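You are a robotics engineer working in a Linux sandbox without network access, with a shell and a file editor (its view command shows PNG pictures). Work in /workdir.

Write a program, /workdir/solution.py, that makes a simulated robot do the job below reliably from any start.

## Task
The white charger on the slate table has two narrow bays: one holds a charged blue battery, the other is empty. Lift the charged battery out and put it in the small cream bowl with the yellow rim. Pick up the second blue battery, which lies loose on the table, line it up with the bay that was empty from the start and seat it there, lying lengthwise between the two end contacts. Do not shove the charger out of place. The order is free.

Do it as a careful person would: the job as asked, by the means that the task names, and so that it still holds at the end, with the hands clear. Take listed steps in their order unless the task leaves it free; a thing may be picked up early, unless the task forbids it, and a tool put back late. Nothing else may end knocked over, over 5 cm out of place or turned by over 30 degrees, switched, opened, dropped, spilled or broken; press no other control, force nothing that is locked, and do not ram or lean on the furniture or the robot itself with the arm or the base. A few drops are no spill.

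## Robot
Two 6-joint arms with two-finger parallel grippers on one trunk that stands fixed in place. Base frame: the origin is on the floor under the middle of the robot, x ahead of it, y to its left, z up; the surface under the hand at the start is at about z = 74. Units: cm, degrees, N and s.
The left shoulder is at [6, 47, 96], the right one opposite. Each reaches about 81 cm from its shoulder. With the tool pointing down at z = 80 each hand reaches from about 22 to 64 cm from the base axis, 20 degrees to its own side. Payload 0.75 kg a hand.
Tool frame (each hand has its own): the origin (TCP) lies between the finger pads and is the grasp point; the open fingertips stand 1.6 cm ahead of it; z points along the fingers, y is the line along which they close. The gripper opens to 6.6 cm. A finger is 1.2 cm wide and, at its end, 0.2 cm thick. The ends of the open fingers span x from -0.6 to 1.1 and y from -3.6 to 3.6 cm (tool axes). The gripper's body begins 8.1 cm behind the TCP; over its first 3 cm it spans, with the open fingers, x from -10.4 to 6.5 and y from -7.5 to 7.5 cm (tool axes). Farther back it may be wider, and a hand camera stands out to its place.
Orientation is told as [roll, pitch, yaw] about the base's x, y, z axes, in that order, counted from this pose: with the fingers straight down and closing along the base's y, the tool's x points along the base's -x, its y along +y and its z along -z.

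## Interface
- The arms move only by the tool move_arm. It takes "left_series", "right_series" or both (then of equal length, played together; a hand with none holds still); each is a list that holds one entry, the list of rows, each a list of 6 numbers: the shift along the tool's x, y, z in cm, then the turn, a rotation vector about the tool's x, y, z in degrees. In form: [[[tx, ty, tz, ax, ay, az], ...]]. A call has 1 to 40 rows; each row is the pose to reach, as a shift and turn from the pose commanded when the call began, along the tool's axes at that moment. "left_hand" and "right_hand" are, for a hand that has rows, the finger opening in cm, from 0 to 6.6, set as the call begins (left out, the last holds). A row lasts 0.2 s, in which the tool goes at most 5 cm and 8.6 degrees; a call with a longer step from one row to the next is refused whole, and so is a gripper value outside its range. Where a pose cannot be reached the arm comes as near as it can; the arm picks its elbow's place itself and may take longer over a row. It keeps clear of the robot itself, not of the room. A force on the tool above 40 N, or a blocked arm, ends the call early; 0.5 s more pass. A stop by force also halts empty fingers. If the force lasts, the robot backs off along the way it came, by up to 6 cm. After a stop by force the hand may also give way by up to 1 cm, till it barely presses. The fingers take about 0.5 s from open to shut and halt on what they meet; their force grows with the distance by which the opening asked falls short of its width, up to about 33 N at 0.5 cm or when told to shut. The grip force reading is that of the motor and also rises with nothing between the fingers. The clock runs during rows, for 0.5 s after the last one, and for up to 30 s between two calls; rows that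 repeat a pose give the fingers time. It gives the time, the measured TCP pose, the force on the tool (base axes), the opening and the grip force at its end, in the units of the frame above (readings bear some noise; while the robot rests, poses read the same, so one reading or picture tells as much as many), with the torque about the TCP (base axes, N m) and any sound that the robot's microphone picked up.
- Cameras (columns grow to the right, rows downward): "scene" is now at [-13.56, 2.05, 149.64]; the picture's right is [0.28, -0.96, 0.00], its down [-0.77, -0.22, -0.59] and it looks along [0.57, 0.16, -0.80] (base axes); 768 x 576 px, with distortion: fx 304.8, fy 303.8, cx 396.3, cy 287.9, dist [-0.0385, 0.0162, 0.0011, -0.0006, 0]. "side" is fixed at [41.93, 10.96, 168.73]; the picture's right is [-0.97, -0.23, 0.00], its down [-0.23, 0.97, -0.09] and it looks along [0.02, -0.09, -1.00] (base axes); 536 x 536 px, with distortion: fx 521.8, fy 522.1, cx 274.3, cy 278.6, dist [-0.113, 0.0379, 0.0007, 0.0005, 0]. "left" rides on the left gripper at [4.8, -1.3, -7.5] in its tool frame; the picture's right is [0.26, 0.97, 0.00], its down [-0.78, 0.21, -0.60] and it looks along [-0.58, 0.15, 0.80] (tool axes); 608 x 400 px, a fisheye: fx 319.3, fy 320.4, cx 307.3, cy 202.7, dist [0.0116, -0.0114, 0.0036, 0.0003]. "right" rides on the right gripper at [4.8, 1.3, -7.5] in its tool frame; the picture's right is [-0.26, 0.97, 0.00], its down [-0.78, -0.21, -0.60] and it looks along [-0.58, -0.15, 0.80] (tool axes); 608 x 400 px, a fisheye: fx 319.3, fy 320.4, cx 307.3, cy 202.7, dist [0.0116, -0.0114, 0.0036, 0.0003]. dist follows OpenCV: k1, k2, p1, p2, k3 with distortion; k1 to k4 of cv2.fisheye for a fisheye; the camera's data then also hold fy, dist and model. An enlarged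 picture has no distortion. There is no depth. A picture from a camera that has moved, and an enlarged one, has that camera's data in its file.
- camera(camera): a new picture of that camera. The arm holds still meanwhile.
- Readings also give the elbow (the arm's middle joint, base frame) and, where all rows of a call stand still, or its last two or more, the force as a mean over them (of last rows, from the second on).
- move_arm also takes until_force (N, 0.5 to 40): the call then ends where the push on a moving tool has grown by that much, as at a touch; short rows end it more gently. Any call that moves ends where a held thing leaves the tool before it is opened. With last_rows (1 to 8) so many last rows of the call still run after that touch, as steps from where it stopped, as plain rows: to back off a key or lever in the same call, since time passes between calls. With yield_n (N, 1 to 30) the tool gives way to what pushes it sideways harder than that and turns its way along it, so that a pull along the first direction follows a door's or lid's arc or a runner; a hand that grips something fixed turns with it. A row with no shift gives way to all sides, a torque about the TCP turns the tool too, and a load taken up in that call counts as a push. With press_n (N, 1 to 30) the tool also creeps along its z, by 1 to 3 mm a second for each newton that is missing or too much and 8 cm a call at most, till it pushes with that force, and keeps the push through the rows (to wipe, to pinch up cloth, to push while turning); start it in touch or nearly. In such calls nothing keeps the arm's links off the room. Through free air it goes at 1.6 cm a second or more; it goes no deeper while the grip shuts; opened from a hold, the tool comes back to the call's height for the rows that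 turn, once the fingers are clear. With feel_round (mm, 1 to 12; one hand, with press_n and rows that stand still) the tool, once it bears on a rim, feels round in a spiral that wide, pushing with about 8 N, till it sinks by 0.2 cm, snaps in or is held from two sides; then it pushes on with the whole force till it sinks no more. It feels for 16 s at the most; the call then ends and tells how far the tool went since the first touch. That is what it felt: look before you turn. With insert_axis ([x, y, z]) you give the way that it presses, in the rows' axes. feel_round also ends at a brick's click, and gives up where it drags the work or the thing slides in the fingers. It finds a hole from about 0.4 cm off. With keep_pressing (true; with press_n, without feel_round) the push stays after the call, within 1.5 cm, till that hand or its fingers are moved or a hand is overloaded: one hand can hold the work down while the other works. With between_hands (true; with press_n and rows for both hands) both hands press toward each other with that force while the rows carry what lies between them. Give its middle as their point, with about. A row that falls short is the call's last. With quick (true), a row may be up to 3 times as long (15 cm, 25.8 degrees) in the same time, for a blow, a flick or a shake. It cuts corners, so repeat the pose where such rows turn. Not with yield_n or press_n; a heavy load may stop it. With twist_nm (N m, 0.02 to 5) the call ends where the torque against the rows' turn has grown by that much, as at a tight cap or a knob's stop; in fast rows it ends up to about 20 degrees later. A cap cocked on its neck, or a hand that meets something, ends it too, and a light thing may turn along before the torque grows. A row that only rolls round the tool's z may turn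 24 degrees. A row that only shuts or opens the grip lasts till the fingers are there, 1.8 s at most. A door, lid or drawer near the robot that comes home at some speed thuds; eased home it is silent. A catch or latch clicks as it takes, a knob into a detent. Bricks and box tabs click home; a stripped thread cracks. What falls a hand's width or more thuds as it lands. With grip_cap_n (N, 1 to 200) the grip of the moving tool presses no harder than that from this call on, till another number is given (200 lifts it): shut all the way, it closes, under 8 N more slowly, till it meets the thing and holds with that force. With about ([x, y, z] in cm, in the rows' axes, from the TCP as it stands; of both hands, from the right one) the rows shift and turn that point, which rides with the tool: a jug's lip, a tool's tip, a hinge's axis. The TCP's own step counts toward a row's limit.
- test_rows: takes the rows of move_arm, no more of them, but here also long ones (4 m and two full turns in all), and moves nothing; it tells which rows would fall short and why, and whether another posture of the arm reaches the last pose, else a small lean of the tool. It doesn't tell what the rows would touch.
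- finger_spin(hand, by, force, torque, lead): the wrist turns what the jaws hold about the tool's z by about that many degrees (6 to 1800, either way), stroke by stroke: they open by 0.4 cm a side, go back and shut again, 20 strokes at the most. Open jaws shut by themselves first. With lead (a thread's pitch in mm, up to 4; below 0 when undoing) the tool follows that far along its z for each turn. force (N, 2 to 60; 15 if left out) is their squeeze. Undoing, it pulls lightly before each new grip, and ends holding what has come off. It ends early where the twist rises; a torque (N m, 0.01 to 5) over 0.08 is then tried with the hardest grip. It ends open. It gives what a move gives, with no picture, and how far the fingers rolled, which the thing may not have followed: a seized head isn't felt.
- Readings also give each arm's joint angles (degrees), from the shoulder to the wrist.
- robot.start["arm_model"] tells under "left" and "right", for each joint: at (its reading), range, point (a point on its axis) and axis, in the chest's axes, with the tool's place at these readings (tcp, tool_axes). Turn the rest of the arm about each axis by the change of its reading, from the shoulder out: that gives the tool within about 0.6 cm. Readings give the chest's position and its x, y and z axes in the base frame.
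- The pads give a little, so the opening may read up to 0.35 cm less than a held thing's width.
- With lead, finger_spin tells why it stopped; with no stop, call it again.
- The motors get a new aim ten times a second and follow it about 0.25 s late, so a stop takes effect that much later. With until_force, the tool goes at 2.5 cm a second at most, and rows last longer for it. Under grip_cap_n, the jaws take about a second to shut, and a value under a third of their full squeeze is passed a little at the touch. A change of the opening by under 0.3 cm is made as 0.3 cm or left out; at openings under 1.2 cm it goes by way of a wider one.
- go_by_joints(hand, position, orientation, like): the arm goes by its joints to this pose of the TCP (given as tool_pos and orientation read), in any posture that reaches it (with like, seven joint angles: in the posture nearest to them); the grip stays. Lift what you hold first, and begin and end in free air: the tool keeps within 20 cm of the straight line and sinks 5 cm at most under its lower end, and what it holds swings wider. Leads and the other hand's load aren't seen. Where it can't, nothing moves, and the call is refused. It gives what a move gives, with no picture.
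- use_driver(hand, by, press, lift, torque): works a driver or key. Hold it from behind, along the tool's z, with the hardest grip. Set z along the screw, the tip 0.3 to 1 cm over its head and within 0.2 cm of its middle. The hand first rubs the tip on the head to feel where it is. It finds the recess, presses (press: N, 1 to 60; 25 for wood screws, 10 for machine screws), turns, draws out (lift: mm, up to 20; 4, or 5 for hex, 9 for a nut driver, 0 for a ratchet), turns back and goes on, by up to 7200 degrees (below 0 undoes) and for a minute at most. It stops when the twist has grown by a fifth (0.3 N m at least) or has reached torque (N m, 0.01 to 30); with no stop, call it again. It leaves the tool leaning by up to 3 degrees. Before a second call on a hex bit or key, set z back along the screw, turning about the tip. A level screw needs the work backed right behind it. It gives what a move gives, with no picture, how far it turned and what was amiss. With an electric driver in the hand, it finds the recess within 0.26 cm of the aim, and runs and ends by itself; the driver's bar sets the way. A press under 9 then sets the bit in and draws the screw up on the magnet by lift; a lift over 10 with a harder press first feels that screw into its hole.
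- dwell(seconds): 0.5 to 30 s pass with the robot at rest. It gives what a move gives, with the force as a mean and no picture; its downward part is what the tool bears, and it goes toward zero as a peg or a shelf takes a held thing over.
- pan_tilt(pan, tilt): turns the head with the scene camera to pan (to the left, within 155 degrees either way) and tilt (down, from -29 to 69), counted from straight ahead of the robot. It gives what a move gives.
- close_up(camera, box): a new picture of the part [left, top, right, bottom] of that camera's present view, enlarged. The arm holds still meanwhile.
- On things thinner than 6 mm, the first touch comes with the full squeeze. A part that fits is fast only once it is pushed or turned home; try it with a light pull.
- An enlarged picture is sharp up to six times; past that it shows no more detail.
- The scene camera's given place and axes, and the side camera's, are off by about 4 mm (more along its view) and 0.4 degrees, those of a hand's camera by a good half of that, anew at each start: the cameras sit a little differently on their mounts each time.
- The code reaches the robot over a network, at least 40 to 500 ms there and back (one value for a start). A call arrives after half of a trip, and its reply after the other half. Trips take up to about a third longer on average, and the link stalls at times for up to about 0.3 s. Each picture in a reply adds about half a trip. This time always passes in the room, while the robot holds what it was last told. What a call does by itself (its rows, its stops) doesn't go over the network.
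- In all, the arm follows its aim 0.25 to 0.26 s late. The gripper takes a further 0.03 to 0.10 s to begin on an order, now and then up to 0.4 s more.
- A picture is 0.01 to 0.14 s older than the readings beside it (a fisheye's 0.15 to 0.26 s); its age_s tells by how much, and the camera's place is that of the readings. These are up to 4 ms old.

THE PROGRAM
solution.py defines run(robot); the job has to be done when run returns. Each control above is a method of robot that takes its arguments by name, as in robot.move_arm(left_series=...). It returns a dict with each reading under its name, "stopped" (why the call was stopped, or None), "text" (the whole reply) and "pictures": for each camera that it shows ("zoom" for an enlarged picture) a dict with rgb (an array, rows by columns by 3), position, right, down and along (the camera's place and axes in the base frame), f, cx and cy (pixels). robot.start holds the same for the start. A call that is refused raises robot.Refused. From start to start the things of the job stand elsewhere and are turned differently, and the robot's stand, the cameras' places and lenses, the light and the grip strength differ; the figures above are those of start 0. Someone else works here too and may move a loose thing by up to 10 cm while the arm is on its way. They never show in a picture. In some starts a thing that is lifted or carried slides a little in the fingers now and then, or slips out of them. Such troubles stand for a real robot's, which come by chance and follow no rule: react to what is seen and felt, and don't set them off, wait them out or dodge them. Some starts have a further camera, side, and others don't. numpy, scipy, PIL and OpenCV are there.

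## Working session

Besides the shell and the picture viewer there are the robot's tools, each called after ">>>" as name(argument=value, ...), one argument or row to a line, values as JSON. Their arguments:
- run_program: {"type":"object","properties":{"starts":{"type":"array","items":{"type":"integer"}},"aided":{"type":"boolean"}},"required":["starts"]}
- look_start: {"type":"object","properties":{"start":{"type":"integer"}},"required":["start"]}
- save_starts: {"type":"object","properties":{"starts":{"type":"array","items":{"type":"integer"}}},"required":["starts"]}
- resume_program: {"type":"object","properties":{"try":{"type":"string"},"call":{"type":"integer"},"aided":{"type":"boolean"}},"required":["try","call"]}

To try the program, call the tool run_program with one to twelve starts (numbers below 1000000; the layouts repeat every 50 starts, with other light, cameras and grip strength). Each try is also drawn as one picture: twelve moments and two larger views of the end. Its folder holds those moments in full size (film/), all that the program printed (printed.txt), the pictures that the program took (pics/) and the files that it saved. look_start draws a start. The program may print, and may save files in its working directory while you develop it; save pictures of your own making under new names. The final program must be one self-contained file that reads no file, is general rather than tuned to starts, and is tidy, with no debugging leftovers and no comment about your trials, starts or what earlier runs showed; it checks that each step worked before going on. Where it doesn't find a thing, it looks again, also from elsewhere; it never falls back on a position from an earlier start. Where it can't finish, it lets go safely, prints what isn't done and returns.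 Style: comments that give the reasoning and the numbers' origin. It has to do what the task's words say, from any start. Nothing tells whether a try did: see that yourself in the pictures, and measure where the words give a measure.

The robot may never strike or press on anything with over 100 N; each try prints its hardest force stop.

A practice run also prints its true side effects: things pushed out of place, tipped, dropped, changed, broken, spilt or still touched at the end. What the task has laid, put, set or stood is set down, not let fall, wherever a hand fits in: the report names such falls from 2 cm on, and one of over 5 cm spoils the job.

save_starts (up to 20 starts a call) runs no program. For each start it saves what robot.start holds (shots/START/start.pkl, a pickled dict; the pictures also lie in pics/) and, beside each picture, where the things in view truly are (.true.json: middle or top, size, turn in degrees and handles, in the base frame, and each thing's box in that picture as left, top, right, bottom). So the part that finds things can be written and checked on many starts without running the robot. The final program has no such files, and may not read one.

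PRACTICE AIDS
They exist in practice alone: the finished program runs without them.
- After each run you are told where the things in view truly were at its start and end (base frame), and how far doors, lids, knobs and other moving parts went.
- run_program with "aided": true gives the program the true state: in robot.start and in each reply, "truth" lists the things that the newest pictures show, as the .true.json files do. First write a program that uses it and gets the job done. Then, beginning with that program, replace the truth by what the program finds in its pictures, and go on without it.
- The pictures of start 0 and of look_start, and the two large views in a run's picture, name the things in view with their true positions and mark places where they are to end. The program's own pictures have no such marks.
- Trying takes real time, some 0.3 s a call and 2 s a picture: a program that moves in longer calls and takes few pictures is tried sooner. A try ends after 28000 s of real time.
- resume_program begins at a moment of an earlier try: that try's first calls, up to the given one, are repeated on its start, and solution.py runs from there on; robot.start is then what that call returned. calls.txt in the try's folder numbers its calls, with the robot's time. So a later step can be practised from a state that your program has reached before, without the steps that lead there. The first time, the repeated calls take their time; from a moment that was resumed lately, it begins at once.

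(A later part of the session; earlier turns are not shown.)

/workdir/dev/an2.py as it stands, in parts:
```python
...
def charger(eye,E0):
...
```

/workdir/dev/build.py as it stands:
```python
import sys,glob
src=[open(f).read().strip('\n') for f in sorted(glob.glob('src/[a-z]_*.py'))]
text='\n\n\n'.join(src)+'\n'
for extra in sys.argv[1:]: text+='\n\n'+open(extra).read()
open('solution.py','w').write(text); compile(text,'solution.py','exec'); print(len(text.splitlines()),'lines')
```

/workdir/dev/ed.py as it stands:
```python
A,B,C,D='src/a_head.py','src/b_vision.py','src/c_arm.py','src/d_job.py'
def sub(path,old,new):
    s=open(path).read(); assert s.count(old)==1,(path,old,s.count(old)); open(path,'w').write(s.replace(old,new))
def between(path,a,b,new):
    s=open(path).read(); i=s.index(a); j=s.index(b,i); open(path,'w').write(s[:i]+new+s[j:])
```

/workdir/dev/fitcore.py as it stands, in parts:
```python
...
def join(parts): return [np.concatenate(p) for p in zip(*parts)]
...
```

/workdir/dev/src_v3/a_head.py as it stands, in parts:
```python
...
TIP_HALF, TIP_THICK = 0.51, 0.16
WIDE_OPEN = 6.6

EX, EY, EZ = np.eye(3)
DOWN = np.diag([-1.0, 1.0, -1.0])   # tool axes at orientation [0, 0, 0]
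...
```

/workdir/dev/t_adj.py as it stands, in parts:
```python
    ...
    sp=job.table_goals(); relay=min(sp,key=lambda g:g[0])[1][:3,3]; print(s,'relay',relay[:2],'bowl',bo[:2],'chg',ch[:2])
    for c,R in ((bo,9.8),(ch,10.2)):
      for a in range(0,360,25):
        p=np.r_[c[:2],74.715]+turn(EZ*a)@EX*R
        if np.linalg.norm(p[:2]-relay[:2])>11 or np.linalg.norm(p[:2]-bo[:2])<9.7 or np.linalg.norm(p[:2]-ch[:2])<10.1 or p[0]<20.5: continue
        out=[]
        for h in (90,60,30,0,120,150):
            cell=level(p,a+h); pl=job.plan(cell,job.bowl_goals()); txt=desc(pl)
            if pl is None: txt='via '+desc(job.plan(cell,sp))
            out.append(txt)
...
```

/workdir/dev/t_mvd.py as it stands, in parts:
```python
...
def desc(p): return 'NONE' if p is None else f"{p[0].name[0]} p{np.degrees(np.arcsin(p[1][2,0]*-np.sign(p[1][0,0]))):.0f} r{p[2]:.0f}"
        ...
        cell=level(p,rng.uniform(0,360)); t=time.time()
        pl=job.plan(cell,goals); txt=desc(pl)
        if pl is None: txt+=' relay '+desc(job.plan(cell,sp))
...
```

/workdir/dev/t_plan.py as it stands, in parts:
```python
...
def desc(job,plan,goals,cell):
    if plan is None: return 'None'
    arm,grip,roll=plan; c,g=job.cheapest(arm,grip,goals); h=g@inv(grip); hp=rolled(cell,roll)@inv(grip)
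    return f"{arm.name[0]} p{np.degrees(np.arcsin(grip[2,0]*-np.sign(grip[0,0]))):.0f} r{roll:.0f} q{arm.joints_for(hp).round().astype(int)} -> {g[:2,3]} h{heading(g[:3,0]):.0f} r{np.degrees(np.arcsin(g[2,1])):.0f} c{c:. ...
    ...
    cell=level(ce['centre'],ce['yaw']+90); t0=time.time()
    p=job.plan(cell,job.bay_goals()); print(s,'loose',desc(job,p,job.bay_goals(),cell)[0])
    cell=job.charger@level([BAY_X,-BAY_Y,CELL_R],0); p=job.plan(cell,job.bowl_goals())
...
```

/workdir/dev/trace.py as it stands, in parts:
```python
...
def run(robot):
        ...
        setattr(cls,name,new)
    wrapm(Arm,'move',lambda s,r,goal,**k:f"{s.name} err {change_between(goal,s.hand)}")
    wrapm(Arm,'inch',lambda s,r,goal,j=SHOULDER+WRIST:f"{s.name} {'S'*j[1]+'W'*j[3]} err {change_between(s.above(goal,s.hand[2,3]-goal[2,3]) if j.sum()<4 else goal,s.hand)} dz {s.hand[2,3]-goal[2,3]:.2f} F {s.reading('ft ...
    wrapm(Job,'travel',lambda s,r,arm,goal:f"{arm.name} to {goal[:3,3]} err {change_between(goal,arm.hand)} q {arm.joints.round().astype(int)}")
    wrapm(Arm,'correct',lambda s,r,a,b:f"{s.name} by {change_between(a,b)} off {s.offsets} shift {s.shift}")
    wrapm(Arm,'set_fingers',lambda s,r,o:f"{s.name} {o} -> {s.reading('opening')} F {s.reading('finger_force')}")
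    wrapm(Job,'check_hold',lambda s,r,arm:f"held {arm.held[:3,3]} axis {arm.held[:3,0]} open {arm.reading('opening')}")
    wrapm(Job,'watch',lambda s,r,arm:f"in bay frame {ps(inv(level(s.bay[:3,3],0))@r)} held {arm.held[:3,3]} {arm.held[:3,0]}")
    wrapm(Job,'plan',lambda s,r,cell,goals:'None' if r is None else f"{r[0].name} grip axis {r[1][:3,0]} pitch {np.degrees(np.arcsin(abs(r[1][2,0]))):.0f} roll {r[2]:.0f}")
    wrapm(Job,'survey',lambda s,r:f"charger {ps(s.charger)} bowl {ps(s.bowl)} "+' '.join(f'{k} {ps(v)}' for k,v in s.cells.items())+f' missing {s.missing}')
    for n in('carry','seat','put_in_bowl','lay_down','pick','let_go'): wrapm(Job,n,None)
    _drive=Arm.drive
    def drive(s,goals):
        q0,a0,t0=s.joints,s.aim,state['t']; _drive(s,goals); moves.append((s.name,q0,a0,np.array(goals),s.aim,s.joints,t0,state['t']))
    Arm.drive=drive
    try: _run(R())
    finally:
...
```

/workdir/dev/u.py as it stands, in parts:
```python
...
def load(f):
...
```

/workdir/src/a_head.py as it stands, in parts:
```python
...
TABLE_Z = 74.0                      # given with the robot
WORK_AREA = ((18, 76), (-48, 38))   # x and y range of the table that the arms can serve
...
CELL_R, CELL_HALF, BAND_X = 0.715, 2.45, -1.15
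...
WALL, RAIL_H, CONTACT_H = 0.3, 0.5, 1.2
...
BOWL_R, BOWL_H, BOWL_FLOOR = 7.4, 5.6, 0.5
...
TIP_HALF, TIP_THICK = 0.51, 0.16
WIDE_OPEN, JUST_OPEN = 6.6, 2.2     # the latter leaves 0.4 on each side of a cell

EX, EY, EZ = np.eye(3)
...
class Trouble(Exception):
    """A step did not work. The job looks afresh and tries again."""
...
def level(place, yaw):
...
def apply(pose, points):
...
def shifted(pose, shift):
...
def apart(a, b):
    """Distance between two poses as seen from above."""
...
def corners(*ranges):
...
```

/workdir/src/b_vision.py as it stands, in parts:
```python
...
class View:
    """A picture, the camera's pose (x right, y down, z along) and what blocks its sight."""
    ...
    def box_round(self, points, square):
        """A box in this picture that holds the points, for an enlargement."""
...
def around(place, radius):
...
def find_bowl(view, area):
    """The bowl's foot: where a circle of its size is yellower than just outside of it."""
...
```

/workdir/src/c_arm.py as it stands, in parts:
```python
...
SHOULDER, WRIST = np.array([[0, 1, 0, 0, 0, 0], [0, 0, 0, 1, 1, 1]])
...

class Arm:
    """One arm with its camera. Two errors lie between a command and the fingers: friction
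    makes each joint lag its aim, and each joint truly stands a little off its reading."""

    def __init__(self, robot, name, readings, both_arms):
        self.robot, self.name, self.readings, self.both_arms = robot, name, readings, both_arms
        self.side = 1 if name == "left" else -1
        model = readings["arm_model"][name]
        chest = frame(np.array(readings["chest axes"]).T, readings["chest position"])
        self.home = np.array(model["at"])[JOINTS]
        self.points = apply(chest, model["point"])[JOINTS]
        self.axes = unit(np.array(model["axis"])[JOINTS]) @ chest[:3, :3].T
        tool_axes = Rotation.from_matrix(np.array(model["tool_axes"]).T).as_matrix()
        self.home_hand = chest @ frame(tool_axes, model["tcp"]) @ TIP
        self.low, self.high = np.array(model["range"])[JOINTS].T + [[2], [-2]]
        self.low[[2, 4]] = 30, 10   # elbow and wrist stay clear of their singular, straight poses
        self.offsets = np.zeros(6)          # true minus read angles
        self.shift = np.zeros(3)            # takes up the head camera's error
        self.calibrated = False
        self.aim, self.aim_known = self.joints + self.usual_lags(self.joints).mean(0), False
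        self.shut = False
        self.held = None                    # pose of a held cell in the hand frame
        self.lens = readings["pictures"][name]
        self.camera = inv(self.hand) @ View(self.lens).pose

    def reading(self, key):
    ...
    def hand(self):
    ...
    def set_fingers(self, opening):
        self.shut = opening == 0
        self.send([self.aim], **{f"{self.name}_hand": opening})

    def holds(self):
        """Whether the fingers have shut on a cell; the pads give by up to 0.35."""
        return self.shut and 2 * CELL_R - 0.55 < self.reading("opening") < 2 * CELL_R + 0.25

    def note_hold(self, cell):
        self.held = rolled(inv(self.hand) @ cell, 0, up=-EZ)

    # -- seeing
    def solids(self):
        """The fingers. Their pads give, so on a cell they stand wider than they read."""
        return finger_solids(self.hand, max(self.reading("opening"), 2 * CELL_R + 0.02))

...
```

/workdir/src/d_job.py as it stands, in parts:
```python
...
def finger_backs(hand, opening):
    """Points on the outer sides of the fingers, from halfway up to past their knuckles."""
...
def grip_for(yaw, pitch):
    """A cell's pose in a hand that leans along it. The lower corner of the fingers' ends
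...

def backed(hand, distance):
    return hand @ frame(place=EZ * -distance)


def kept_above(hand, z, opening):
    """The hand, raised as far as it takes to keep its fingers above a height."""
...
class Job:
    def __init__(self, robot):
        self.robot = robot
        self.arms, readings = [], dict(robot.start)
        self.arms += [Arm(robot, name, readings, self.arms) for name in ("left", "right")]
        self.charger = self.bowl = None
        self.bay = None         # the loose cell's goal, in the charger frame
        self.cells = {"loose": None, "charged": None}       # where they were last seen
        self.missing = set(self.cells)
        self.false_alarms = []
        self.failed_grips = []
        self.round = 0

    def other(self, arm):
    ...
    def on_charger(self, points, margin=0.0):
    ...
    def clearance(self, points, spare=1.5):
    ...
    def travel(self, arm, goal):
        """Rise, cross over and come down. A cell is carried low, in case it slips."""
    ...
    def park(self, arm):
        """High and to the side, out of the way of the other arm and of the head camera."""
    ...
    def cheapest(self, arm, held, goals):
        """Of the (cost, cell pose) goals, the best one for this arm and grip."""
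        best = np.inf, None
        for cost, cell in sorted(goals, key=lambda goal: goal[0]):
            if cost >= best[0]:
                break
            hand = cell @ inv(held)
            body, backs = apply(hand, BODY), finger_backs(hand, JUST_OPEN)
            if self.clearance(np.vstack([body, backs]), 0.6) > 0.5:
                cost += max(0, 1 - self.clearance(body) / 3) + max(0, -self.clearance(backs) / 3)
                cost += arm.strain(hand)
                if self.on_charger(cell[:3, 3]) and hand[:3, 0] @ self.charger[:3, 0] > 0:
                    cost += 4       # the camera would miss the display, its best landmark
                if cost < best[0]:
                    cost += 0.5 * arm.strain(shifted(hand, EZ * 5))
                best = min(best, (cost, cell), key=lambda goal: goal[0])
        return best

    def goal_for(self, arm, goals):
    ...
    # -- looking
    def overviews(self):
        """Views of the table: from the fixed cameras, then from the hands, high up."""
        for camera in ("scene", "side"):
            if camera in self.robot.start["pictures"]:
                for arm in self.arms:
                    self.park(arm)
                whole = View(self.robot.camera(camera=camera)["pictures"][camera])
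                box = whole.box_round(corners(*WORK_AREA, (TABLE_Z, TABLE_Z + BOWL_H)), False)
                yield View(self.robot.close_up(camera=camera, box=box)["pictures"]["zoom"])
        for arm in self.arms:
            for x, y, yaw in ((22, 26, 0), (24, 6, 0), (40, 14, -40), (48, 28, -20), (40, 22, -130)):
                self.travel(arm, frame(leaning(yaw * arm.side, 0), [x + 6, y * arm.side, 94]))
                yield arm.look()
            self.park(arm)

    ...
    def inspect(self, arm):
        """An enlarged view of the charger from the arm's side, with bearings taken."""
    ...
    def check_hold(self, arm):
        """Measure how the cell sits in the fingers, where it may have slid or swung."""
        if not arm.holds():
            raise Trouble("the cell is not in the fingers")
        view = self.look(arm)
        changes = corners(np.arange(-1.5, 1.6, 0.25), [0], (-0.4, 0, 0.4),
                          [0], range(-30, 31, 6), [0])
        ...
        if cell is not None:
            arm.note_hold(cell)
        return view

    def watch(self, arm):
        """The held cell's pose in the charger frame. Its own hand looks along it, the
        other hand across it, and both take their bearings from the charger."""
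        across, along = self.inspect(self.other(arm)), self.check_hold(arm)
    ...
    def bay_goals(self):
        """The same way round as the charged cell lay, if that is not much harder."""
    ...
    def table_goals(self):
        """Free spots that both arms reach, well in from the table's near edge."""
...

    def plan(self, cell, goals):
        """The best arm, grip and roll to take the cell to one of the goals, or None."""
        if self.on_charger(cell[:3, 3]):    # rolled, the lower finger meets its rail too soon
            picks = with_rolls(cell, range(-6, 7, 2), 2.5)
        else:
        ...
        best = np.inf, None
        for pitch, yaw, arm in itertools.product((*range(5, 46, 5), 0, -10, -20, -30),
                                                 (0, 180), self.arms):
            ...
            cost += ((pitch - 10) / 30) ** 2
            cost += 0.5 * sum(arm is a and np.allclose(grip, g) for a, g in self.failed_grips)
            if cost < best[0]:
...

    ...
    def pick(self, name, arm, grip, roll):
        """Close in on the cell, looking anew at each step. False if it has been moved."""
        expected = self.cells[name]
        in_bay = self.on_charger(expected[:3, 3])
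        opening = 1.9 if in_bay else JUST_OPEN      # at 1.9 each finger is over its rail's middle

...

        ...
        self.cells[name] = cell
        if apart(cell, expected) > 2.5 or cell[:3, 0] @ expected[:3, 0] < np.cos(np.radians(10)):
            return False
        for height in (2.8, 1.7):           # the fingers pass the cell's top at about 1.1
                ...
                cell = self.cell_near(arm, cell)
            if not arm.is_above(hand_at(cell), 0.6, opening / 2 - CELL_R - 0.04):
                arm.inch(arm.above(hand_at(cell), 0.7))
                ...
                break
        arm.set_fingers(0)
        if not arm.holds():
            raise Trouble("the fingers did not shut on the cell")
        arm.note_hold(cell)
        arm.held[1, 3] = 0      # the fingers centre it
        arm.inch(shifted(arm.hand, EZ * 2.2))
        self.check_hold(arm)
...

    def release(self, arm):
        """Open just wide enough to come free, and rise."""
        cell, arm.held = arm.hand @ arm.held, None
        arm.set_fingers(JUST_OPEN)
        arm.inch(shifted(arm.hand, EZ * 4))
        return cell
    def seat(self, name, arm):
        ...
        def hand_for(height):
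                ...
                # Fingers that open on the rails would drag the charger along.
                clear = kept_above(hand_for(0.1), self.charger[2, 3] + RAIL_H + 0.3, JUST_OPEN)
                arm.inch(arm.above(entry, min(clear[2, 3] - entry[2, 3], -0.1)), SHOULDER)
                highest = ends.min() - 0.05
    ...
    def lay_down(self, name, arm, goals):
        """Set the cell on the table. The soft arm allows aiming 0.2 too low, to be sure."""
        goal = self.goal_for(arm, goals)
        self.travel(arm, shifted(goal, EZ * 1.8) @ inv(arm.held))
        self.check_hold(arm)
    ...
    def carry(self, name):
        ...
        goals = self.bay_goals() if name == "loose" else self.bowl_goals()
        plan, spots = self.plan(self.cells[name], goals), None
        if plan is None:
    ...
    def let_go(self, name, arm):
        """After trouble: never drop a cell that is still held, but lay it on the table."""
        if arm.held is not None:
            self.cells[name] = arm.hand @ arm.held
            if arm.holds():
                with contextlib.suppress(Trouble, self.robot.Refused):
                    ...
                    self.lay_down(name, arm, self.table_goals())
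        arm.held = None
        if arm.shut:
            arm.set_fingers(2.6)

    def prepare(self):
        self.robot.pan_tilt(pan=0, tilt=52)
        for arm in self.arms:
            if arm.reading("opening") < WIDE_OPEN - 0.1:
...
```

```bash
cd /workdir && grep -n "" runs/016_start33/calls.txt | sed -n 50,68p | cut -c1-200; python3 - <<'E'
import pickle,numpy as np
np.set_printoptions(precision=2,suppress=True,linewidth=220,floatmode='fixed',sign=' ')
for s,t in ((33,102.3),(16,93.6)):
  M=pickle.load(open(f'runs/016_start{s}/dev.pkl','rb'))['moves']
  for name,q0,a0,g,a1,q1,t0,t1 in M:
    if abs(t1-t)<0.2: print(name,'q0',q0,'lag0',a0-q0,'\n',g-q0,'\n q1-g',q1-g[-1],'lag1',a1-q1)
E
```

```text
50:50 90.8 s camera
51:51 94.1 s move_arm
52:52 94.1 s camera
53:53 96.1 s move_arm
54:54 96.2 s camera
55:55 98.6 s move_arm
56:56 98.7 s camera
57:57 99.9 s move_arm
58:58 102.3 s move_arm
59:59 102.3 s camera
60:60 107.8 s move_arm
61:61 107.9 s camera
62:62 110.6 s move_arm
63:63 111.6 s move_arm
64:64 115.2 s move_arm
65:65 115.2 s camera
66:66 121.9 s move_arm
67:67 123.1 s move_arm
68:68 128.9 s move_arm
right q0 [ 48.20  49.60  66.40 -10.00  54.80  52.50] lag0 [ 0.10 -0.17 -0.45  0.00  0.08  0.10] 
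 [[ 0.00 -0.52  0.00  0.04  0.47 -0.08]
 [ 0.00 -1.01  0.00  0.09  0.92 -0.16]
 [ 0.00 -1.46  0.00  0.12  1.32 -0.23]
 [ 0.00 -1.83  0.00  0.16  1.65 -0.29]
 [ 0.00 -2.10  0.00  0.18  1.90 -0.34]
 [ 0.00 -2.28  0.00  0.20  2.06 -0.36]
 [ 0.00 -2.34  0.00  0.20  2.11 -0.37]] 
 q1-g [ 0.10  0.34 -0.20  0.30  0.59 -0.13] lag1 [-0.10 -3.33 -0.15 -0.10 -0.39 -0.06]
right q0 [41.90 42.70 79.10 -3.70 49.90 46.00] lag0 [ 0.00 -0.15 -0.25  0.10 -0.12  0.00] 
 [[ 0.00 -0.49  0.00  0.05  0.44 -0.09]
 [ 0.00 -0.96  0.00  0.11  0.86 -0.17]
 [ 0.00 -1.39  0.00  0.16  1.25 -0.25]
 [ 0.00 -1.77  0.00  0.20  1.59 -0.31]
 [ 0.00 -2.08  0.00  0.23  1.87 -0.37]
 [ 0.00 -2.31  0.00  0.26  2.08 -0.41]
 [ 0.00 -2.45  0.00  0.27  2.21 -0.44]
 [ 0.00 -2.50  0.00  0.28  2.25 -0.44]] 
 q1-g [ 0.00 -0.20  0.00  0.32  0.05 -0.36] lag1 [ 0.00 -2.60 -0.35 -0.14  0.15  0.17]
```

```bash
cd /workdir && cat > dev/exp.py <<'E'
_carry=Job.carry
def carry(job,name):
    if name=='loose': job.missing.add('loose'); job.done=lambda n: n=='loose'; return
    _inch=Arm.inch
    def inch(arm,goal,joints=SHOULDER+WRIST):
        if arm.held is None: return _inch(arm,goal,joints)
        o=job.other(arm); job.inspect(o); box=apply(job.charger,corners((-7,7),(-6,6),(-2,3)))
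        def show():
            r=job.robot.close_up(camera=o.name,box=View(o.lens,o.hand@o.camera).box_round(box,True))
            print(arm.hand[:3,3].round(2),arm.reading('ft_force'),[(t['name'][-6:],t.get('centre'),t.get('yaw'),t.get('tilt')) for t in r['truth'] if t['name'].endswith(('cell','charger'))])
        show(); start=arm.hand
        for h in (0.25,0.5,0.8,1.1,1.5,2.2):
            _inch(arm,shifted(start,EZ*h)); show()
        raise SystemExit
    Arm.inch=inch
    _carry(job,name)
Job.carry=carry
_run=run
def run(robot):
    try: _run(robot)
    except SystemExit: pass
E
python3 dev/build.py dev/exp.py
```

```text
1442 lines
```

>>> run_program(
  starts=[33,28],
  aided=true,
)

```text
start 33: the program ran to its end; ended at 65 s after 39 calls; force stops 0; side effects: cell is still touched; picture: runs/017_start33/film.png
truly, at the start (base frame, cm): rechargeable cell middle [46.2, -7.1, 76.7], turned -90.0 degrees; small mixing bowl middle [40.1, 21.4, 76.8], turned -45.0 degrees; rechargeable cell middle [31.6, -24.1, 74.7], turned 125.0 degrees; left charger bay top [46.2, -2.8, 76.0], turned -90.0 degrees; cell charger middle [44.6, -5.0, 75.6], turned -90.0 degrees; cell charger cord middle [57.6, -3.4, 77.2]; cell charger plug middle [68.0, -5.0, 76.1], turned -90.0 degrees
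truly, at the end (base frame, cm): rechargeable cell middle [46.2, -7.1, 78.9], turned -90.0 degrees; small mixing bowl middle [40.1, 21.4, 76.8], turned -45.0 degrees; rechargeable cell middle [31.6, -24.1, 74.7], turned 125.0 degrees; left charger bay top [46.2, -2.7, 76.0], turned -90.0 degrees; cell charger middle [44.7, -4.9, 75.6], turned -90.0 degrees; cell charger cord middle [57.6, -3.4, 77.2]; cell charger plug middle [68.0, -5.0, 76.1], turned -90.0 degrees
[47.04 -6.39 76.67] [-1.3 -0.7  7.4] [('e cell', [46.3, -7.1, 76.7], -90.0, 8), ('e cell', [31.6, -24.1, 74.7], 125.0, 0), ('harger', [44.7, -4.9, 75.6], -90.0, 0)]
[46.93 -6.36 76.8 ] [ 6.6  8.1 -9.1] [('e cell', [46.2, -7.1, 76.8], -90.0, 8), ('e cell', [31.6, -24.1, 74.7], 125.0, 0), ('harger', [44.7, -4.9, 75.6], -90.0, 0)]
[47.02 -6.46 77.18] [ 7.8  8.5 -8.7] [('e cell', [46.3, -7.2, 77.2], -90.0, 8), ('e cell', [31.6, -24.1, 74.7], 125.0, 0), ('harger', [44.7, -4.9, 75.6], -90.0, 0)]
[46.96 -6.5  77.4 ] [ 6.8  6.4 -9.2] [('e cell', [46.2, -7.2, 77.4], -90.0, 8), ('e cell', [31.6, -24.1, 74.7], 125.0, 0), ('harger', [44.7, -4.9, 75.6], -90.0, 0)]
[47.02 -6.43 77.75] [11.7 13.6 -7.7] [('e cell', [46.2, -7.2, 77.7], -90.0, 8), ('e cell', [31.6, -24.1, 74.7], 125.0, 0), ('harger', [44.7, -4.9, 75.6], -90.0, 0)]
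[46.95 -6.44 78.08] [ 7.2  8.2 -8.7] [('e cell', [46.2, -7.2, 78.1], -90.0, 8), ('e cell', [31.6, -24.1, 74.7], 125.0, 0), ('harger', [44.7, -4.9, 75.6], -90.0, 0)]
[46.98 -6.38 78.87] [ 8.1  9.7 -8.5] [('e cell', [46.2, -7.1, 78.9], -90.0, 8), ('e cell', [31.6, -24.1, 74.7], 125.0, 0), ('harger', [44.7, -4.9, 75.6], -90.0, 0)]

start 28: the program ran to its end; ended at 133 s after 78 calls; force stops 0; side effects: cell is still touched; picture: runs/017_start28/film.png
truly, at the start (base frame, cm): rechargeable cell middle [51.2, -7.1, 76.7], turned -90.0 degrees; small mixing bowl middle [41.0, 21.6, 76.8], turned -32.0 degrees; rechargeable cell middle [60.0, -20.4, 74.7], turned 2.0 degrees; left charger bay top [51.2, -2.8, 76.0], turned -90.0 degrees; cell charger middle [49.6, -5.0, 75.6], turned -90.0 degrees; cell charger cord middle [62.6, -3.5, 77.2]; cell charger plug middle [73.0, -5.0, 76.1], turned -90.0 degrees
truly, at the end (base frame, cm): rechargeable cell middle [51.6, -6.9, 79.3], turned -89.0 degrees; small mixing bowl middle [41.0, 21.6, 76.8], turned -32.0 degrees; rechargeable cell middle [60.0, -20.4, 74.7], turned 2.0 degrees; left charger bay top [51.3, -2.6, 76.0], turned -90.0 degrees; cell charger middle [49.8, -4.8, 75.6], turned -90.0 degrees; cell charger cord middle [62.7, -3.3, 77.3]; cell charger plug middle [73.0, -5.0, 76.1], turned -90.0 degrees
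[51.63 -6.88 76.74] [2.3 3.2 6.1] [('e cell', [51.3, -7.1, 76.7], -90.0, 5), ('e cell', [60.0, -20.4, 74.7], 2.0, 0), ('harger', [49.7, -4.8, 75.6], -90.0, 0)]
[51.6  -6.75 77.17] [11.4 12.4 -8.6] [('e cell', [51.3, -7.1, 77.1], -90.0, 4), ('e cell', [60.0, -20.4, 74.7], 2.0, 0), ('harger', [49.7, -4.8, 75.6], -90.0, 0)]
[51.66 -6.78 77.49] [10.   9.8 -8.7] [('e cell', [51.4, -7.1, 77.5], -90.0, 4), ('e cell', [60.0, -20.4, 74.7], 2.0, 0), ('harger', [49.7, -4.8, 75.6], -90.0, 0)]
[51.69 -6.81 77.77] [ 9.2 10.6 -9.3] [('e cell', [51.4, -7.1, 77.7], -90.0, 4), ('e cell', [60.0, -20.4, 74.7], 2.0, 0), ('harger', [49.7, -4.8, 75.6], -90.0, 0)]
Looking again: the right arm was stopped: stopped in row 4 (right hand): the held thing left the tool; the commanded pose is now the measured one.
[51.8  -6.7  76.77] [-5.8 -7.   6.6] [('e cell', [51.4, -7.0, 76.7], -89.0, 7), ('e cell', [60.0, -20.4, 74.7], 2.0, 0), ('harger', [49.7, -4.8, 75.6], -90.0, 0)]
[51.8  -6.7  76.77] [-5.8 -7.   6.6] [('e cell', [51.4, -7.0, 76.7], -89.0, 7), ('e cell', [60.0, -20.4, 74.7], 2.0, 0), ('harger', [49.7, -4.8, 75.6], -90.0, 0)]
[51.76 -6.6  77.09] [ 7.   7.7 -9.9] [('e cell', [51.4, -6.9, 77.0], -89.0, 6), ('e cell', [60.0, -20.4, 74.7], 2.0, 0), ('harger', [49.7, -4.8, 75.6], -90.0, 0)]
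[51.83 -6.63 77.52] [10.2 11.  -9.4] [('e cell', [51.5, -7.0, 77.5], -89.0, 6), ('e cell', [60.0, -20.4, 74.7], 2.0, 0), ('harger', [49.7, -4.8, 75.6], -90.0, 0)]
[51.86 -6.65 77.8 ] [ 9.5 11.  -8.8] [('e cell', [51.5, -7.0, 77.8], -89.0, 6), ('e cell', [60.0, -20.4, 74.7], 2.0, 0), ('harger', [49.8, -4.8, 75.6], -90.0, 0)]
[51.91 -6.66 78.22] [10.1 11.7 -7.8] [('e cell', [51.6, -7.0, 78.1], -89.0, 6), ('e cell', [60.0, -20.4, 74.7], 2.0, 0), ('harger', [49.8, -4.8, 75.6], -90.0, 0)]
[51.88 -6.57 78.52] [10.4 11.7 -8.8] [('e cell', [51.6, -6.9, 78.5], -89.0, 6), ('e cell', [60.0, -20.4, 74.7], 2.0, 0), ('harger', [49.8, -4.8, 75.6], -90.0, 0)]
[51.89 -6.54 79.32] [13.2 14.5 -8.2] [('e cell', [51.6, -6.9, 79.3], -89.0, 6), ('e cell', [60.0, -20.4, 74.7], 2.0, 0), ('harger', [49.8, -4.8, 75.6], -90.0, 0)]
```

```bash
cd /workdir && cp -r src dev/src_v4 && cat > /tmp/e.py <<'E'
exec(open('dev/ed.py').read())
sub(A,'WIDE_OPEN, JUST_OPEN = 6.6, 2.2     # the latter leaves 0.4 on each side of a cell\n','WIDE_OPEN = 6.6\nPLAY = 0.8                          # how much wider than a cell the fingers open to pass it\n')
sub(C,'''class Arm:
''','''def span(grip):
    """What a grip takes between the fingers: the cell's diameter, or else its length."""
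    return 2 * (CELL_R if abs(grip[1, 0]) < 0.7 else CELL_HALF)


class Arm:
''')
between(C,'    def holds(self):','    def note_hold','''    def loosen(self):
        self.held = None
        self.set_fingers(min(max(self.reading("opening"), 2 * CELL_R) + PLAY, WIDE_OPEN))

    def holds(self):
        """Whether the fingers are shut on the cell; the pads give by up to 0.35."""
        return self.held is not None and -0.55 < self.reading("opening") - span(self.held) < 0.35

''')
sub(C,'''        self.shut = opening == 0
''','')
sub(C,'''        self.shut = False
''','')
sub(D,'''def backed(hand''','''# Grips as (cost, grip). A slight lean suits the arms best. The ends are the last resort,
# for a cell that lies alongside the charger or the bowl.
SIDE_GRIPS = [(((pitch - 10) / 30) ** 2, grip_for(yaw, pitch))
              for pitch in (*range(5, 46, 5), 0, -10, -20, -30) for yaw in (0, 180)]
END_GRIPS = [(4, grip_for(yaw, 0)) for yaw in (90, -90)]


def backed(hand''')
sub(D,'''finger_backs(hand, JUST_OPEN)
            if self.clearance(np.vstack([body, backs]), 0.6) > 0.5:''','''finger_backs(hand, span(held) + PLAY)
            if self.clearance(body, 0.8) > 0.7 and self.clearance(backs, 0.3) > 0.3:''')
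between(D,'    def plan(self','        if self.on_charger(cell[:3, 3]):    # rolled','''    def plan(self, cell, goals, grips):
        """The best arm, grip and roll to take the cell to one of the goals, or None."""
''')
between(D,'        for pitch, yaw, arm in itertools.product','            cost += 0.5 * sum(arm is a','''        for (grip_cost, grip), arm in itertools.product(grips, self.arms):
            cost, pick = self.cheapest(arm, grip, picks)
            cost += grip_cost
''')
sub(D,"cost += 0.5 * sum(arm is a and np.allclose(grip, g) for a, g in self.failed_grips)","cost += 0.5 * sum(arm is a and grip is g for a, g in self.failed_grips)")
sub(D,"opening = 1.9 if in_bay else JUST_OPEN      # at 1.9 each finger is over its rail's middle","opening = 1.9 if in_bay else span(grip) + PLAY      # 1.9: over the rails' middles")
sub(D,'''False if it has been moved."""''','''False if things have moved."""''')
sub(D,'''        if apart(cell, expected) > 2.5 or cell[:3, 0] @ expected[:3, 0] < np.cos(np.radians(10)):
''','''        turned = cell[:3, 0] @ expected[:3, 0] < np.cos(np.radians(10))
        if self.bowl_has_moved() or turned or apart(cell, expected) > 2.5:
''')
sub(D,"0.6, opening / 2 - CELL_R - 0.04):","0.6, (opening - span(grip)) / 2 - 0.04):")
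sub(D,'''        arm.set_fingers(0)
        if not arm.holds():
            raise Trouble("the fingers did not shut on the cell")
        arm.note_hold(cell)
        arm.held[1, 3] = 0      # the fingers centre it
''','''        arm.note_hold(cell)
        arm.held[1, 3] = 0      # the fingers centre it
        arm.set_fingers(0)
        if not arm.holds():
            raise Trouble("the fingers did not shut on the cell")
''')
sub(D,'''        cell, arm.held = arm.hand @ arm.held, None
        arm.set_fingers(JUST_OPEN)
''','''        cell = arm.hand @ arm.held
        arm.loosen()
''')
sub(D,'''                clear = kept_above(hand_for(0.1), self.charger[2, 3] + RAIL_H + 0.3, JUST_OPEN)
''','''                floor = self.charger[2, 3] + RAIL_H + 0.3
                clear = kept_above(hand_for(0.1), floor, 2 * CELL_R + PLAY)
''')
sub(D,'''        goal = self.goal_for(arm, goals)
        self.travel(arm, shifted(goal, EZ * 1.8)''','''        goal = self.goal_for(arm, self.table_goals() if self.bowl_has_moved() else goals)
        self.travel(arm, shifted(goal, EZ * 1.8)''')
between(D,'        plan, spots = self.plan(self.cells[name], goals), None','        if plan is None:\n            raise','''        cell, spots = self.cells[name], None
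        plan = self.plan(cell, goals, SIDE_GRIPS)
        if plan is None:
            spots = self.table_goals()
            plan = self.plan(cell, spots,
                             SIDE_GRIPS + ([] if self.on_charger(cell[:3, 3]) else END_GRIPS))
''')
sub(D,'''        arm.held = None
        if arm.shut:
            arm.set_fingers(2.6)
''','''        if arm.held is not None:
            arm.loosen()
''')
between(D,'    def overviews(self):','        for arm in self.arms:\n            for x, y, yaw','''    def overview(self, camera):
        """The work area, enlarged from one of the fixed cameras."""
        whole = View(self.whole_pictures[camera])
        box = whole.box_round(corners(*WORK_AREA, (TABLE_Z, TABLE_Z + BOWL_H)), square=False)
        return View(self.robot.close_up(camera=camera, box=box)["pictures"]["zoom"])

    def overviews(self):
        """Views of the table: from the fixed cameras, then from the hands, high up."""
        for camera in ("scene", "side"):
            if camera in self.whole_pictures:
                for arm in self.arms:
                    self.park(arm)
                yield self.overview(camera)
''')
sub(D,'''    def solids(self):
        return self.arms[0]''','''    def bowl_has_moved(self):
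        """A glance with the head camera. If an arm hides the bowl, nothing is learnt."""
        bowl = find_bowl(self.overview("scene"), around(self.bowl[:3, 3], 12))
        if bowl is None or apart(bowl, self.bowl) < 2:
            return False
        self.bowl = bowl
        return True

    def solids(self):
        return self.arms[0]''')
sub(D,'''        self.charger = self.bowl = None
''','''        self.whole_pictures = dict(robot.start["pictures"])     # for the cameras' data
        self.charger = self.bowl = None
''')
sub(D,'''        self.robot.pan_tilt(pan=0, tilt=52)
''','''        self.robot.pan_tilt(pan=0, tilt=52)     # at the middle of the work area
        self.whole_pictures.update(self.robot.camera(camera="scene")["pictures"])
''')
E
python3 /tmp/e.py && grep -n "JUST_OPEN\|\.shut" src/*.py; sed -i 's/lambda s,r,cell,goals:/lambda s,r,cell,goals,grips:/' dev/trace.py
sed -i 's/job.plan(cell,goals)/job.plan(cell,goals,SIDE_GRIPS)/; s/job.plan(cell,sp)/job.plan(cell,sp,SIDE_GRIPS+END_GRIPS)/g; s/job.plan(cell,job.bowl_goals())/job.plan(cell,job.bowl_goals(),SIDE_GRIPS)/g;s/job.plan(cell,job.bay_goals())/job.plan(cell,job.bay_goals(),SIDE_GRIPS)/g' dev/t_mvd.py dev/t_adj.py dev/t_plan.py
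sed -i "s/def desc(p): return 'NONE' if p is None else f\"{p\[0\].name\[0\]} /def desc(p): return 'NONE' if p is None else f\"{p[0].name[0]}{'E'*(span(p[1])>2)} /" dev/t_mvd.py
sed -i 's/for c,R in ((bo,9.8),(ch,10.2)):/for c,R in ((bo,9.8),(bo,8.8)):/; s/np.linalg.norm(p\[:2\]-bo\[:2\])<9.7 or //' dev/t_adj.py
cat >> dev/t_adj.py <<'E'
    for gap in (0,0.5,1.2):
        out=[]
        for p,h in (((0,-5.715-gap),0),((4,-5.715-gap),0),((-6.565-gap,0),90),((-6.565-gap,-3),90),((0,5.715+gap),0),((0,-7.45-gap),90),((0,-7.2-gap),45),((0,-6.8-gap),-30)):
            cell=level([ch[0]+p[0],ch[1]+p[1],74.715],h); pl=job.plan(cell,job.bay_goals(),SIDE_GRIPS); txt=desc(pl)
            if pl is None: txt='via '+desc(job.plan(cell,sp,SIDE_GRIPS+END_GRIPS))
            out.append(txt)
        print('   gap',gap,' | '.join(out),flush=True)
E
(python3 dev/t_adj.py 15 1 2 0 > /tmp/o1.txt & python3 dev/t_adj.py 38 39 36 > /tmp/o2.txt; wait); cat /tmp/o1.txt /tmp/o2.txt
```

```text
15 relay [30.  0.] bowl [37.0, 17.4] chg [44.6, -5.0]
   bowl [30.1 10.5] l p-10 r25 | l p-10 r10 | l p20 r0 | l p5 r0 | l p15 r10 | l p20 r5
   bowl [33.6  8.2] l p5 r20 | l p-10 r10 | l p-10 r5 | l p5 r0 | l p15 r10 | l p-10 r5
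   bowl [37.9  7.6] l p5 r20 | l p0 r15 | l p-10 r5 | l p5 r0 | l p15 r10 | l p-10 r5
   bowl [34.   9.1] via lE p0 r5 | via r p35 r25 | via r p30 r10 | l p5 r0 | via l p35 r25 | via l p35 r0
   gap 0 via rE p0 r20 | via rE p0 r20 | via rE p0 r-20 | via rE p0 r-20 | via NONE | r p25 r0 | r p20 r10 | r p35 r15
   gap 0.5 via rE p0 r5 | via rE p0 r5 | via rE p0 r-5 | via rE p0 r-5 | via lE p0 r-15 | r p20 r0 | r p15 r0 | r p25 r10
   gap 1.2 r p0 r20 | r p0 r20 | r p0 r-20 | r p0 r-20 | l p15 r-25 | r p20 r0 | r p15 r0 | r p20 r5
1 relay [30.  0.] bowl [35.8, 13.7] chg [44.6, -5.0]
   bowl [26.6 10.3] via lE p0 r-10 | via NONE | via NONE | l p-10 r0 | via NONE | l p-10 r25
   bowl [28.9  6.8] via lE p0 r-5 | l p-10 r10 | l p20 r-5 | l p5 r-5 | l p5 r20 | l p5 r15
   bowl [32.4  4.5] l p5 r20 | l p-10 r10 | l p-10 r5 | l p5 r0 | l p15 r10 | l p20 r0
   bowl [36.7  3.9] via lE p0 r0 | l p0 r15 | l p-10 r5 | l p5 r0 | l p15 r10 | l p20 r-5
   bowl [27.5 10.7] via lE p0 r-5 | via NONE | via NONE | l p15 r0 | via NONE | via NONE
   bowl [29.6  7.5] via lE p0 r0 | via NONE | via l p35 r0 | l p-0 r0 | via NONE | via l p25 r20
   bowl [32.8  5.4] via lE p0 r5 | via r p35 r25 | via r p35 r0 | l p5 r0 | via l p35 r25 | via l p35 r0
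   bowl [36.6  4.9] via lE p0 r5 | via NONE | via r p30 r10 | l p5 r0 | via NONE | via l p35 r-5
   gap 0 via rE p0 r20 | via rE p0 r20 | via rE p0 r-20 | via rE p0 r-20 | via NONE | r p20 r0 | r p20 r10 | r p35 r15
   gap 0.5 via rE p0 r5 | via rE p0 r5 | via rE p0 r-5 | via rE p0 r-5 | via lE p0 r-15 | r p20 r0 | r p15 r0 | r p25 r10
   gap 1.2 r p0 r20 | r p0 r20 | r p0 r-20 | r p0 r-20 | l p15 r-25 | r p20 r0 | r p15 r0 | r p20 r5
2 relay [32. -4.] bowl [37.5, 9.5] chg [54.6, -5.0]
   bowl [28.3  6.1] via lE p0 r0 | via NONE | l p20 r-20 | l p5 r-5 | via NONE | l p5 r15
   bowl [30.6  2.6] l p0 r20 | l p-10 r10 | l p-10 r5 | l p5 r0 | l p15 r10 | l p20 r0
   bowl [34.1  0.3] l p15 r25 | l p0 r15 | l p0 r20 | l p5 r0 | l p20 r10 | l p20 r-5
   bowl [38.4 -0.3] via r p5 r20 | r p20 r10 | l p5 r20 | l p5 r5 | r p20 r10 | l p-10 r-15
   bowl [29.2  6.5] via lE p0 r0 | via NONE | via NONE | l p5 r0 | via NONE | via NONE
   bowl [31.3  3.3] via rE p0 r5 | via NONE | via r p35 r-5 | l p5 r0 | via l p35 r25 | via l p30 r10
   bowl [34.5  1.2] via rE p0 r5 | via r p35 r25 | via r p35 r0 | l p5 r0 | via NONE | via l p35 r-5
   bowl [38.3  0.7] via rE p0 r10 | via r p35 r25 | via r p30 r10 | l p10 r0 | via NONE | via r p30 r10
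   gap 0 via rE p0 r20 | via NONE | via NONE | via rE p0 r-20 | via NONE | r p30 r0 | r p30 r5 | via r p-10 r25
   gap 0.5 via rE p0 r20 | via NONE | via rE p0 r-10 | via rE p0 r-10 | via NONE | r p30 r0 | r p30 r5 | via r p5 r20
   gap 1.2 via r p0 r20 | via r p15 r25 | via r p0 r-20 | via r p0 r-20 | via l p15 r-25 | r p30 r0 | r p30 r5 | r p30 r10
0 relay [30.  0.] bowl [48.9, 20.9] chg [49.7, 0.0]
   gap 0 via rE p0 r20 | via rE p0 r25 | via rE p0 r-20 | via rE p0 r-20 | via NONE | via r p20 r0 | via r p25 r5 | via r p15 r25
   gap 0.5 via rE p0 r15 | via rE p0 r25 | via rE p0 r-15 | via rE p0 r-10 | via lE p0 r-15 | via r p20 r0 | via r p15 r0 | via r p-10 r15
   gap 1.2 via r p0 r20 | via r p10 r25 | l p20 r-25 | l p20 r-25 | via lE p0 r-15 | via r p20 r0 | via r p15 r0 | via r p20 r5
38 relay [30. -8.] bowl [34.8, 4.9] chg [49.6, -10.0]
   bowl [25.6  1.5] via rE p0 r-10 | via NONE | via NONE | l p15 r0 | via NONE | r p-10 r25
   bowl [27.9 -2. ] via rE p0 r-10 | via r p35 r10 | r p20 r-10 | l p5 r-5 | r p-10 r25 | r p10 r15
   bowl [31.4 -4.3] r p15 r25 | r p20 r10 | r p20 r0 | l p5 r5 | r p15 r10 | r p20 r0
   bowl [35.7 -4.9] r p10 r25 | r p15 r10 | r p20 r0 | r p15 r0 | r p15 r10 | r p15 r10
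   bowl [39.7 -3.6] via rE p0 r0 | r p15 r10 | r p20 r5 | r p15 r0 | r p15 r10 | r p20 r0
   bowl [26.5  1.9] via rE p0 r-5 | via NONE | via NONE | l p10 r0 | via NONE | via NONE
   bowl [28.6 -1.3] via rE p0 r0 | via NONE | via r p40 r-15 | l p10 r0 | via NONE | via NONE
   bowl [31.8 -3.4] via rE p0 r0 | via NONE | via r p35 r0 | l p10 r0 | via NONE | via r p35 r-5
   bowl [35.6 -3.9] via rE p0 r5 | via NONE | via r p30 r10 | r p15 r0 | via NONE | via r p30 r10
   bowl [39.2 -2.7] via rE p0 r5 | via NONE | via r p30 r10 | r p15 r0 | via NONE | via r p35 r-5
   gap 0 via rE p0 r20 | via rE p0 r20 | via rE p0 r-20 | via rE p0 r-20 | via NONE | r p25 r0 | r p20 r10 | r p25 r20
   gap 0.5 via rE p0 r5 | via rE p0 r5 | via rE p0 r-5 | via rE p0 r-5 | via NONE | r p25 r0 | r p15 r0 | r p25 r10
   gap 1.2 r p15 r25 | r p15 r25 | r p10 r-25 | r p10 r-25 | via rE p0 r20 | r p25 r0 | r p15 r0 | r p20 r5
39 relay [30. -2.] bowl [33.0, 12.3] chg [44.6, -5.0]
   bowl [26.1  5.4] via lE p0 r-10 | via NONE | l p20 r-20 | l p5 r-5 | l p-10 r25 | l p0 r20
   bowl [29.6  3.1] l p5 r20 | l p-10 r10 | l p-10 r5 | l p5 r0 | l p15 r10 | l p5 r15
   bowl [33.9  2.5] l p5 r20 | l p0 r15 | l p-10 r5 | l p5 r0 | l p-10 r10 | l p20 r-5
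   bowl [37.9  3.8] via lE p0 r0 | via rE p0 r15 | l p-10 r-15 | l p5 r0 | via lE p0 r10 | l p-10 r-15
   bowl [26.8  6.1] via lE p0 r-10 | via NONE | via NONE | l p10 r0 | via NONE | via NONE
   bowl [30.  4.] via lE p0 r0 | via NONE | via r p35 r0 | l p5 r0 | via l p35 r25 | via r p25 r20
   bowl [33.8  3.5] via lE p0 r5 | via NONE | via r p30 r10 | l p5 r0 | via NONE | via r p30 r10
   bowl [37.4  4.7] via lE p0 r5 | via NONE | via NONE | l p5 r0 | via NONE | via r p30 r10
   gap 0 via rE p0 r20 | via rE p0 r20 | via rE p0 r-20 | via rE p0 r-20 | via NONE | r p20 r0 | r p20 r10 | r p35 r15
   gap 0.5 via rE p0 r5 | via rE p0 r5 | via rE p0 r-5 | via rE p0 r-5 | via lE p0 r-15 | r p20 r0 | r p15 r0 | r p25 r10
   gap 1.2 r p0 r20 | r p0 r20 | r p10 r-25 | r p0 r-20 | l p15 r-25 | r p20 r0 | r p15 r0 | r p20 r5
36 relay [30.  0.] bowl [35.2, 16.3] chg [49.7, 0.0]
   bowl [28.3  9.4] via lE p0 r-10 | via r p25 r10 | l p20 r-10 | l p5 r-5 | l p0 r20 | l p5 r15
   bowl [31.8  7.1] l p5 r20 | l p-10 r10 | l p-10 r5 | l p5 r0 | l p15 r10 | l p20 r0
   bowl [36.1  6.5] l p5 r20 | l p-10 r10 | l p-10 r5 | l p5 r0 | l p15 r10 | l p-10 r5
   bowl [29.  10.1] via lE p0 r-5 | via NONE | via l p40 r-10 | l p-0 r-5 | via NONE | via NONE
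   bowl [32.2  8. ] via lE p0 r5 | via r p35 r25 | via r p35 r0 | l p5 r0 | via l p35 r25 | via l p35 r5
   bowl [36.   7.5] via lE p0 r5 | via NONE | via r p30 r10 | l p5 r0 | via NONE | via r p30 r10
   gap 0 via rE p0 r20 | via rE p0 r25 | via rE p0 r-20 | via rE p0 r-20 | via NONE | via r p20 r0 | via r p25 r5 | via r p-20 r20
   gap 0.5 via rE p0 r15 | via rE p0 r25 | via rE p0 r-15 | via rE p0 r-10 | via lE p0 r-15 | via r p20 r0 | via r p15 r0 | via r p15 r15
   gap 1.2 via r p0 r20 | via r p10 r25 | l p-10 r-25 | l p20 r-25 | l p15 r-25 | via r p20 r0 | via r p15 r0 | via r p20 r5
```

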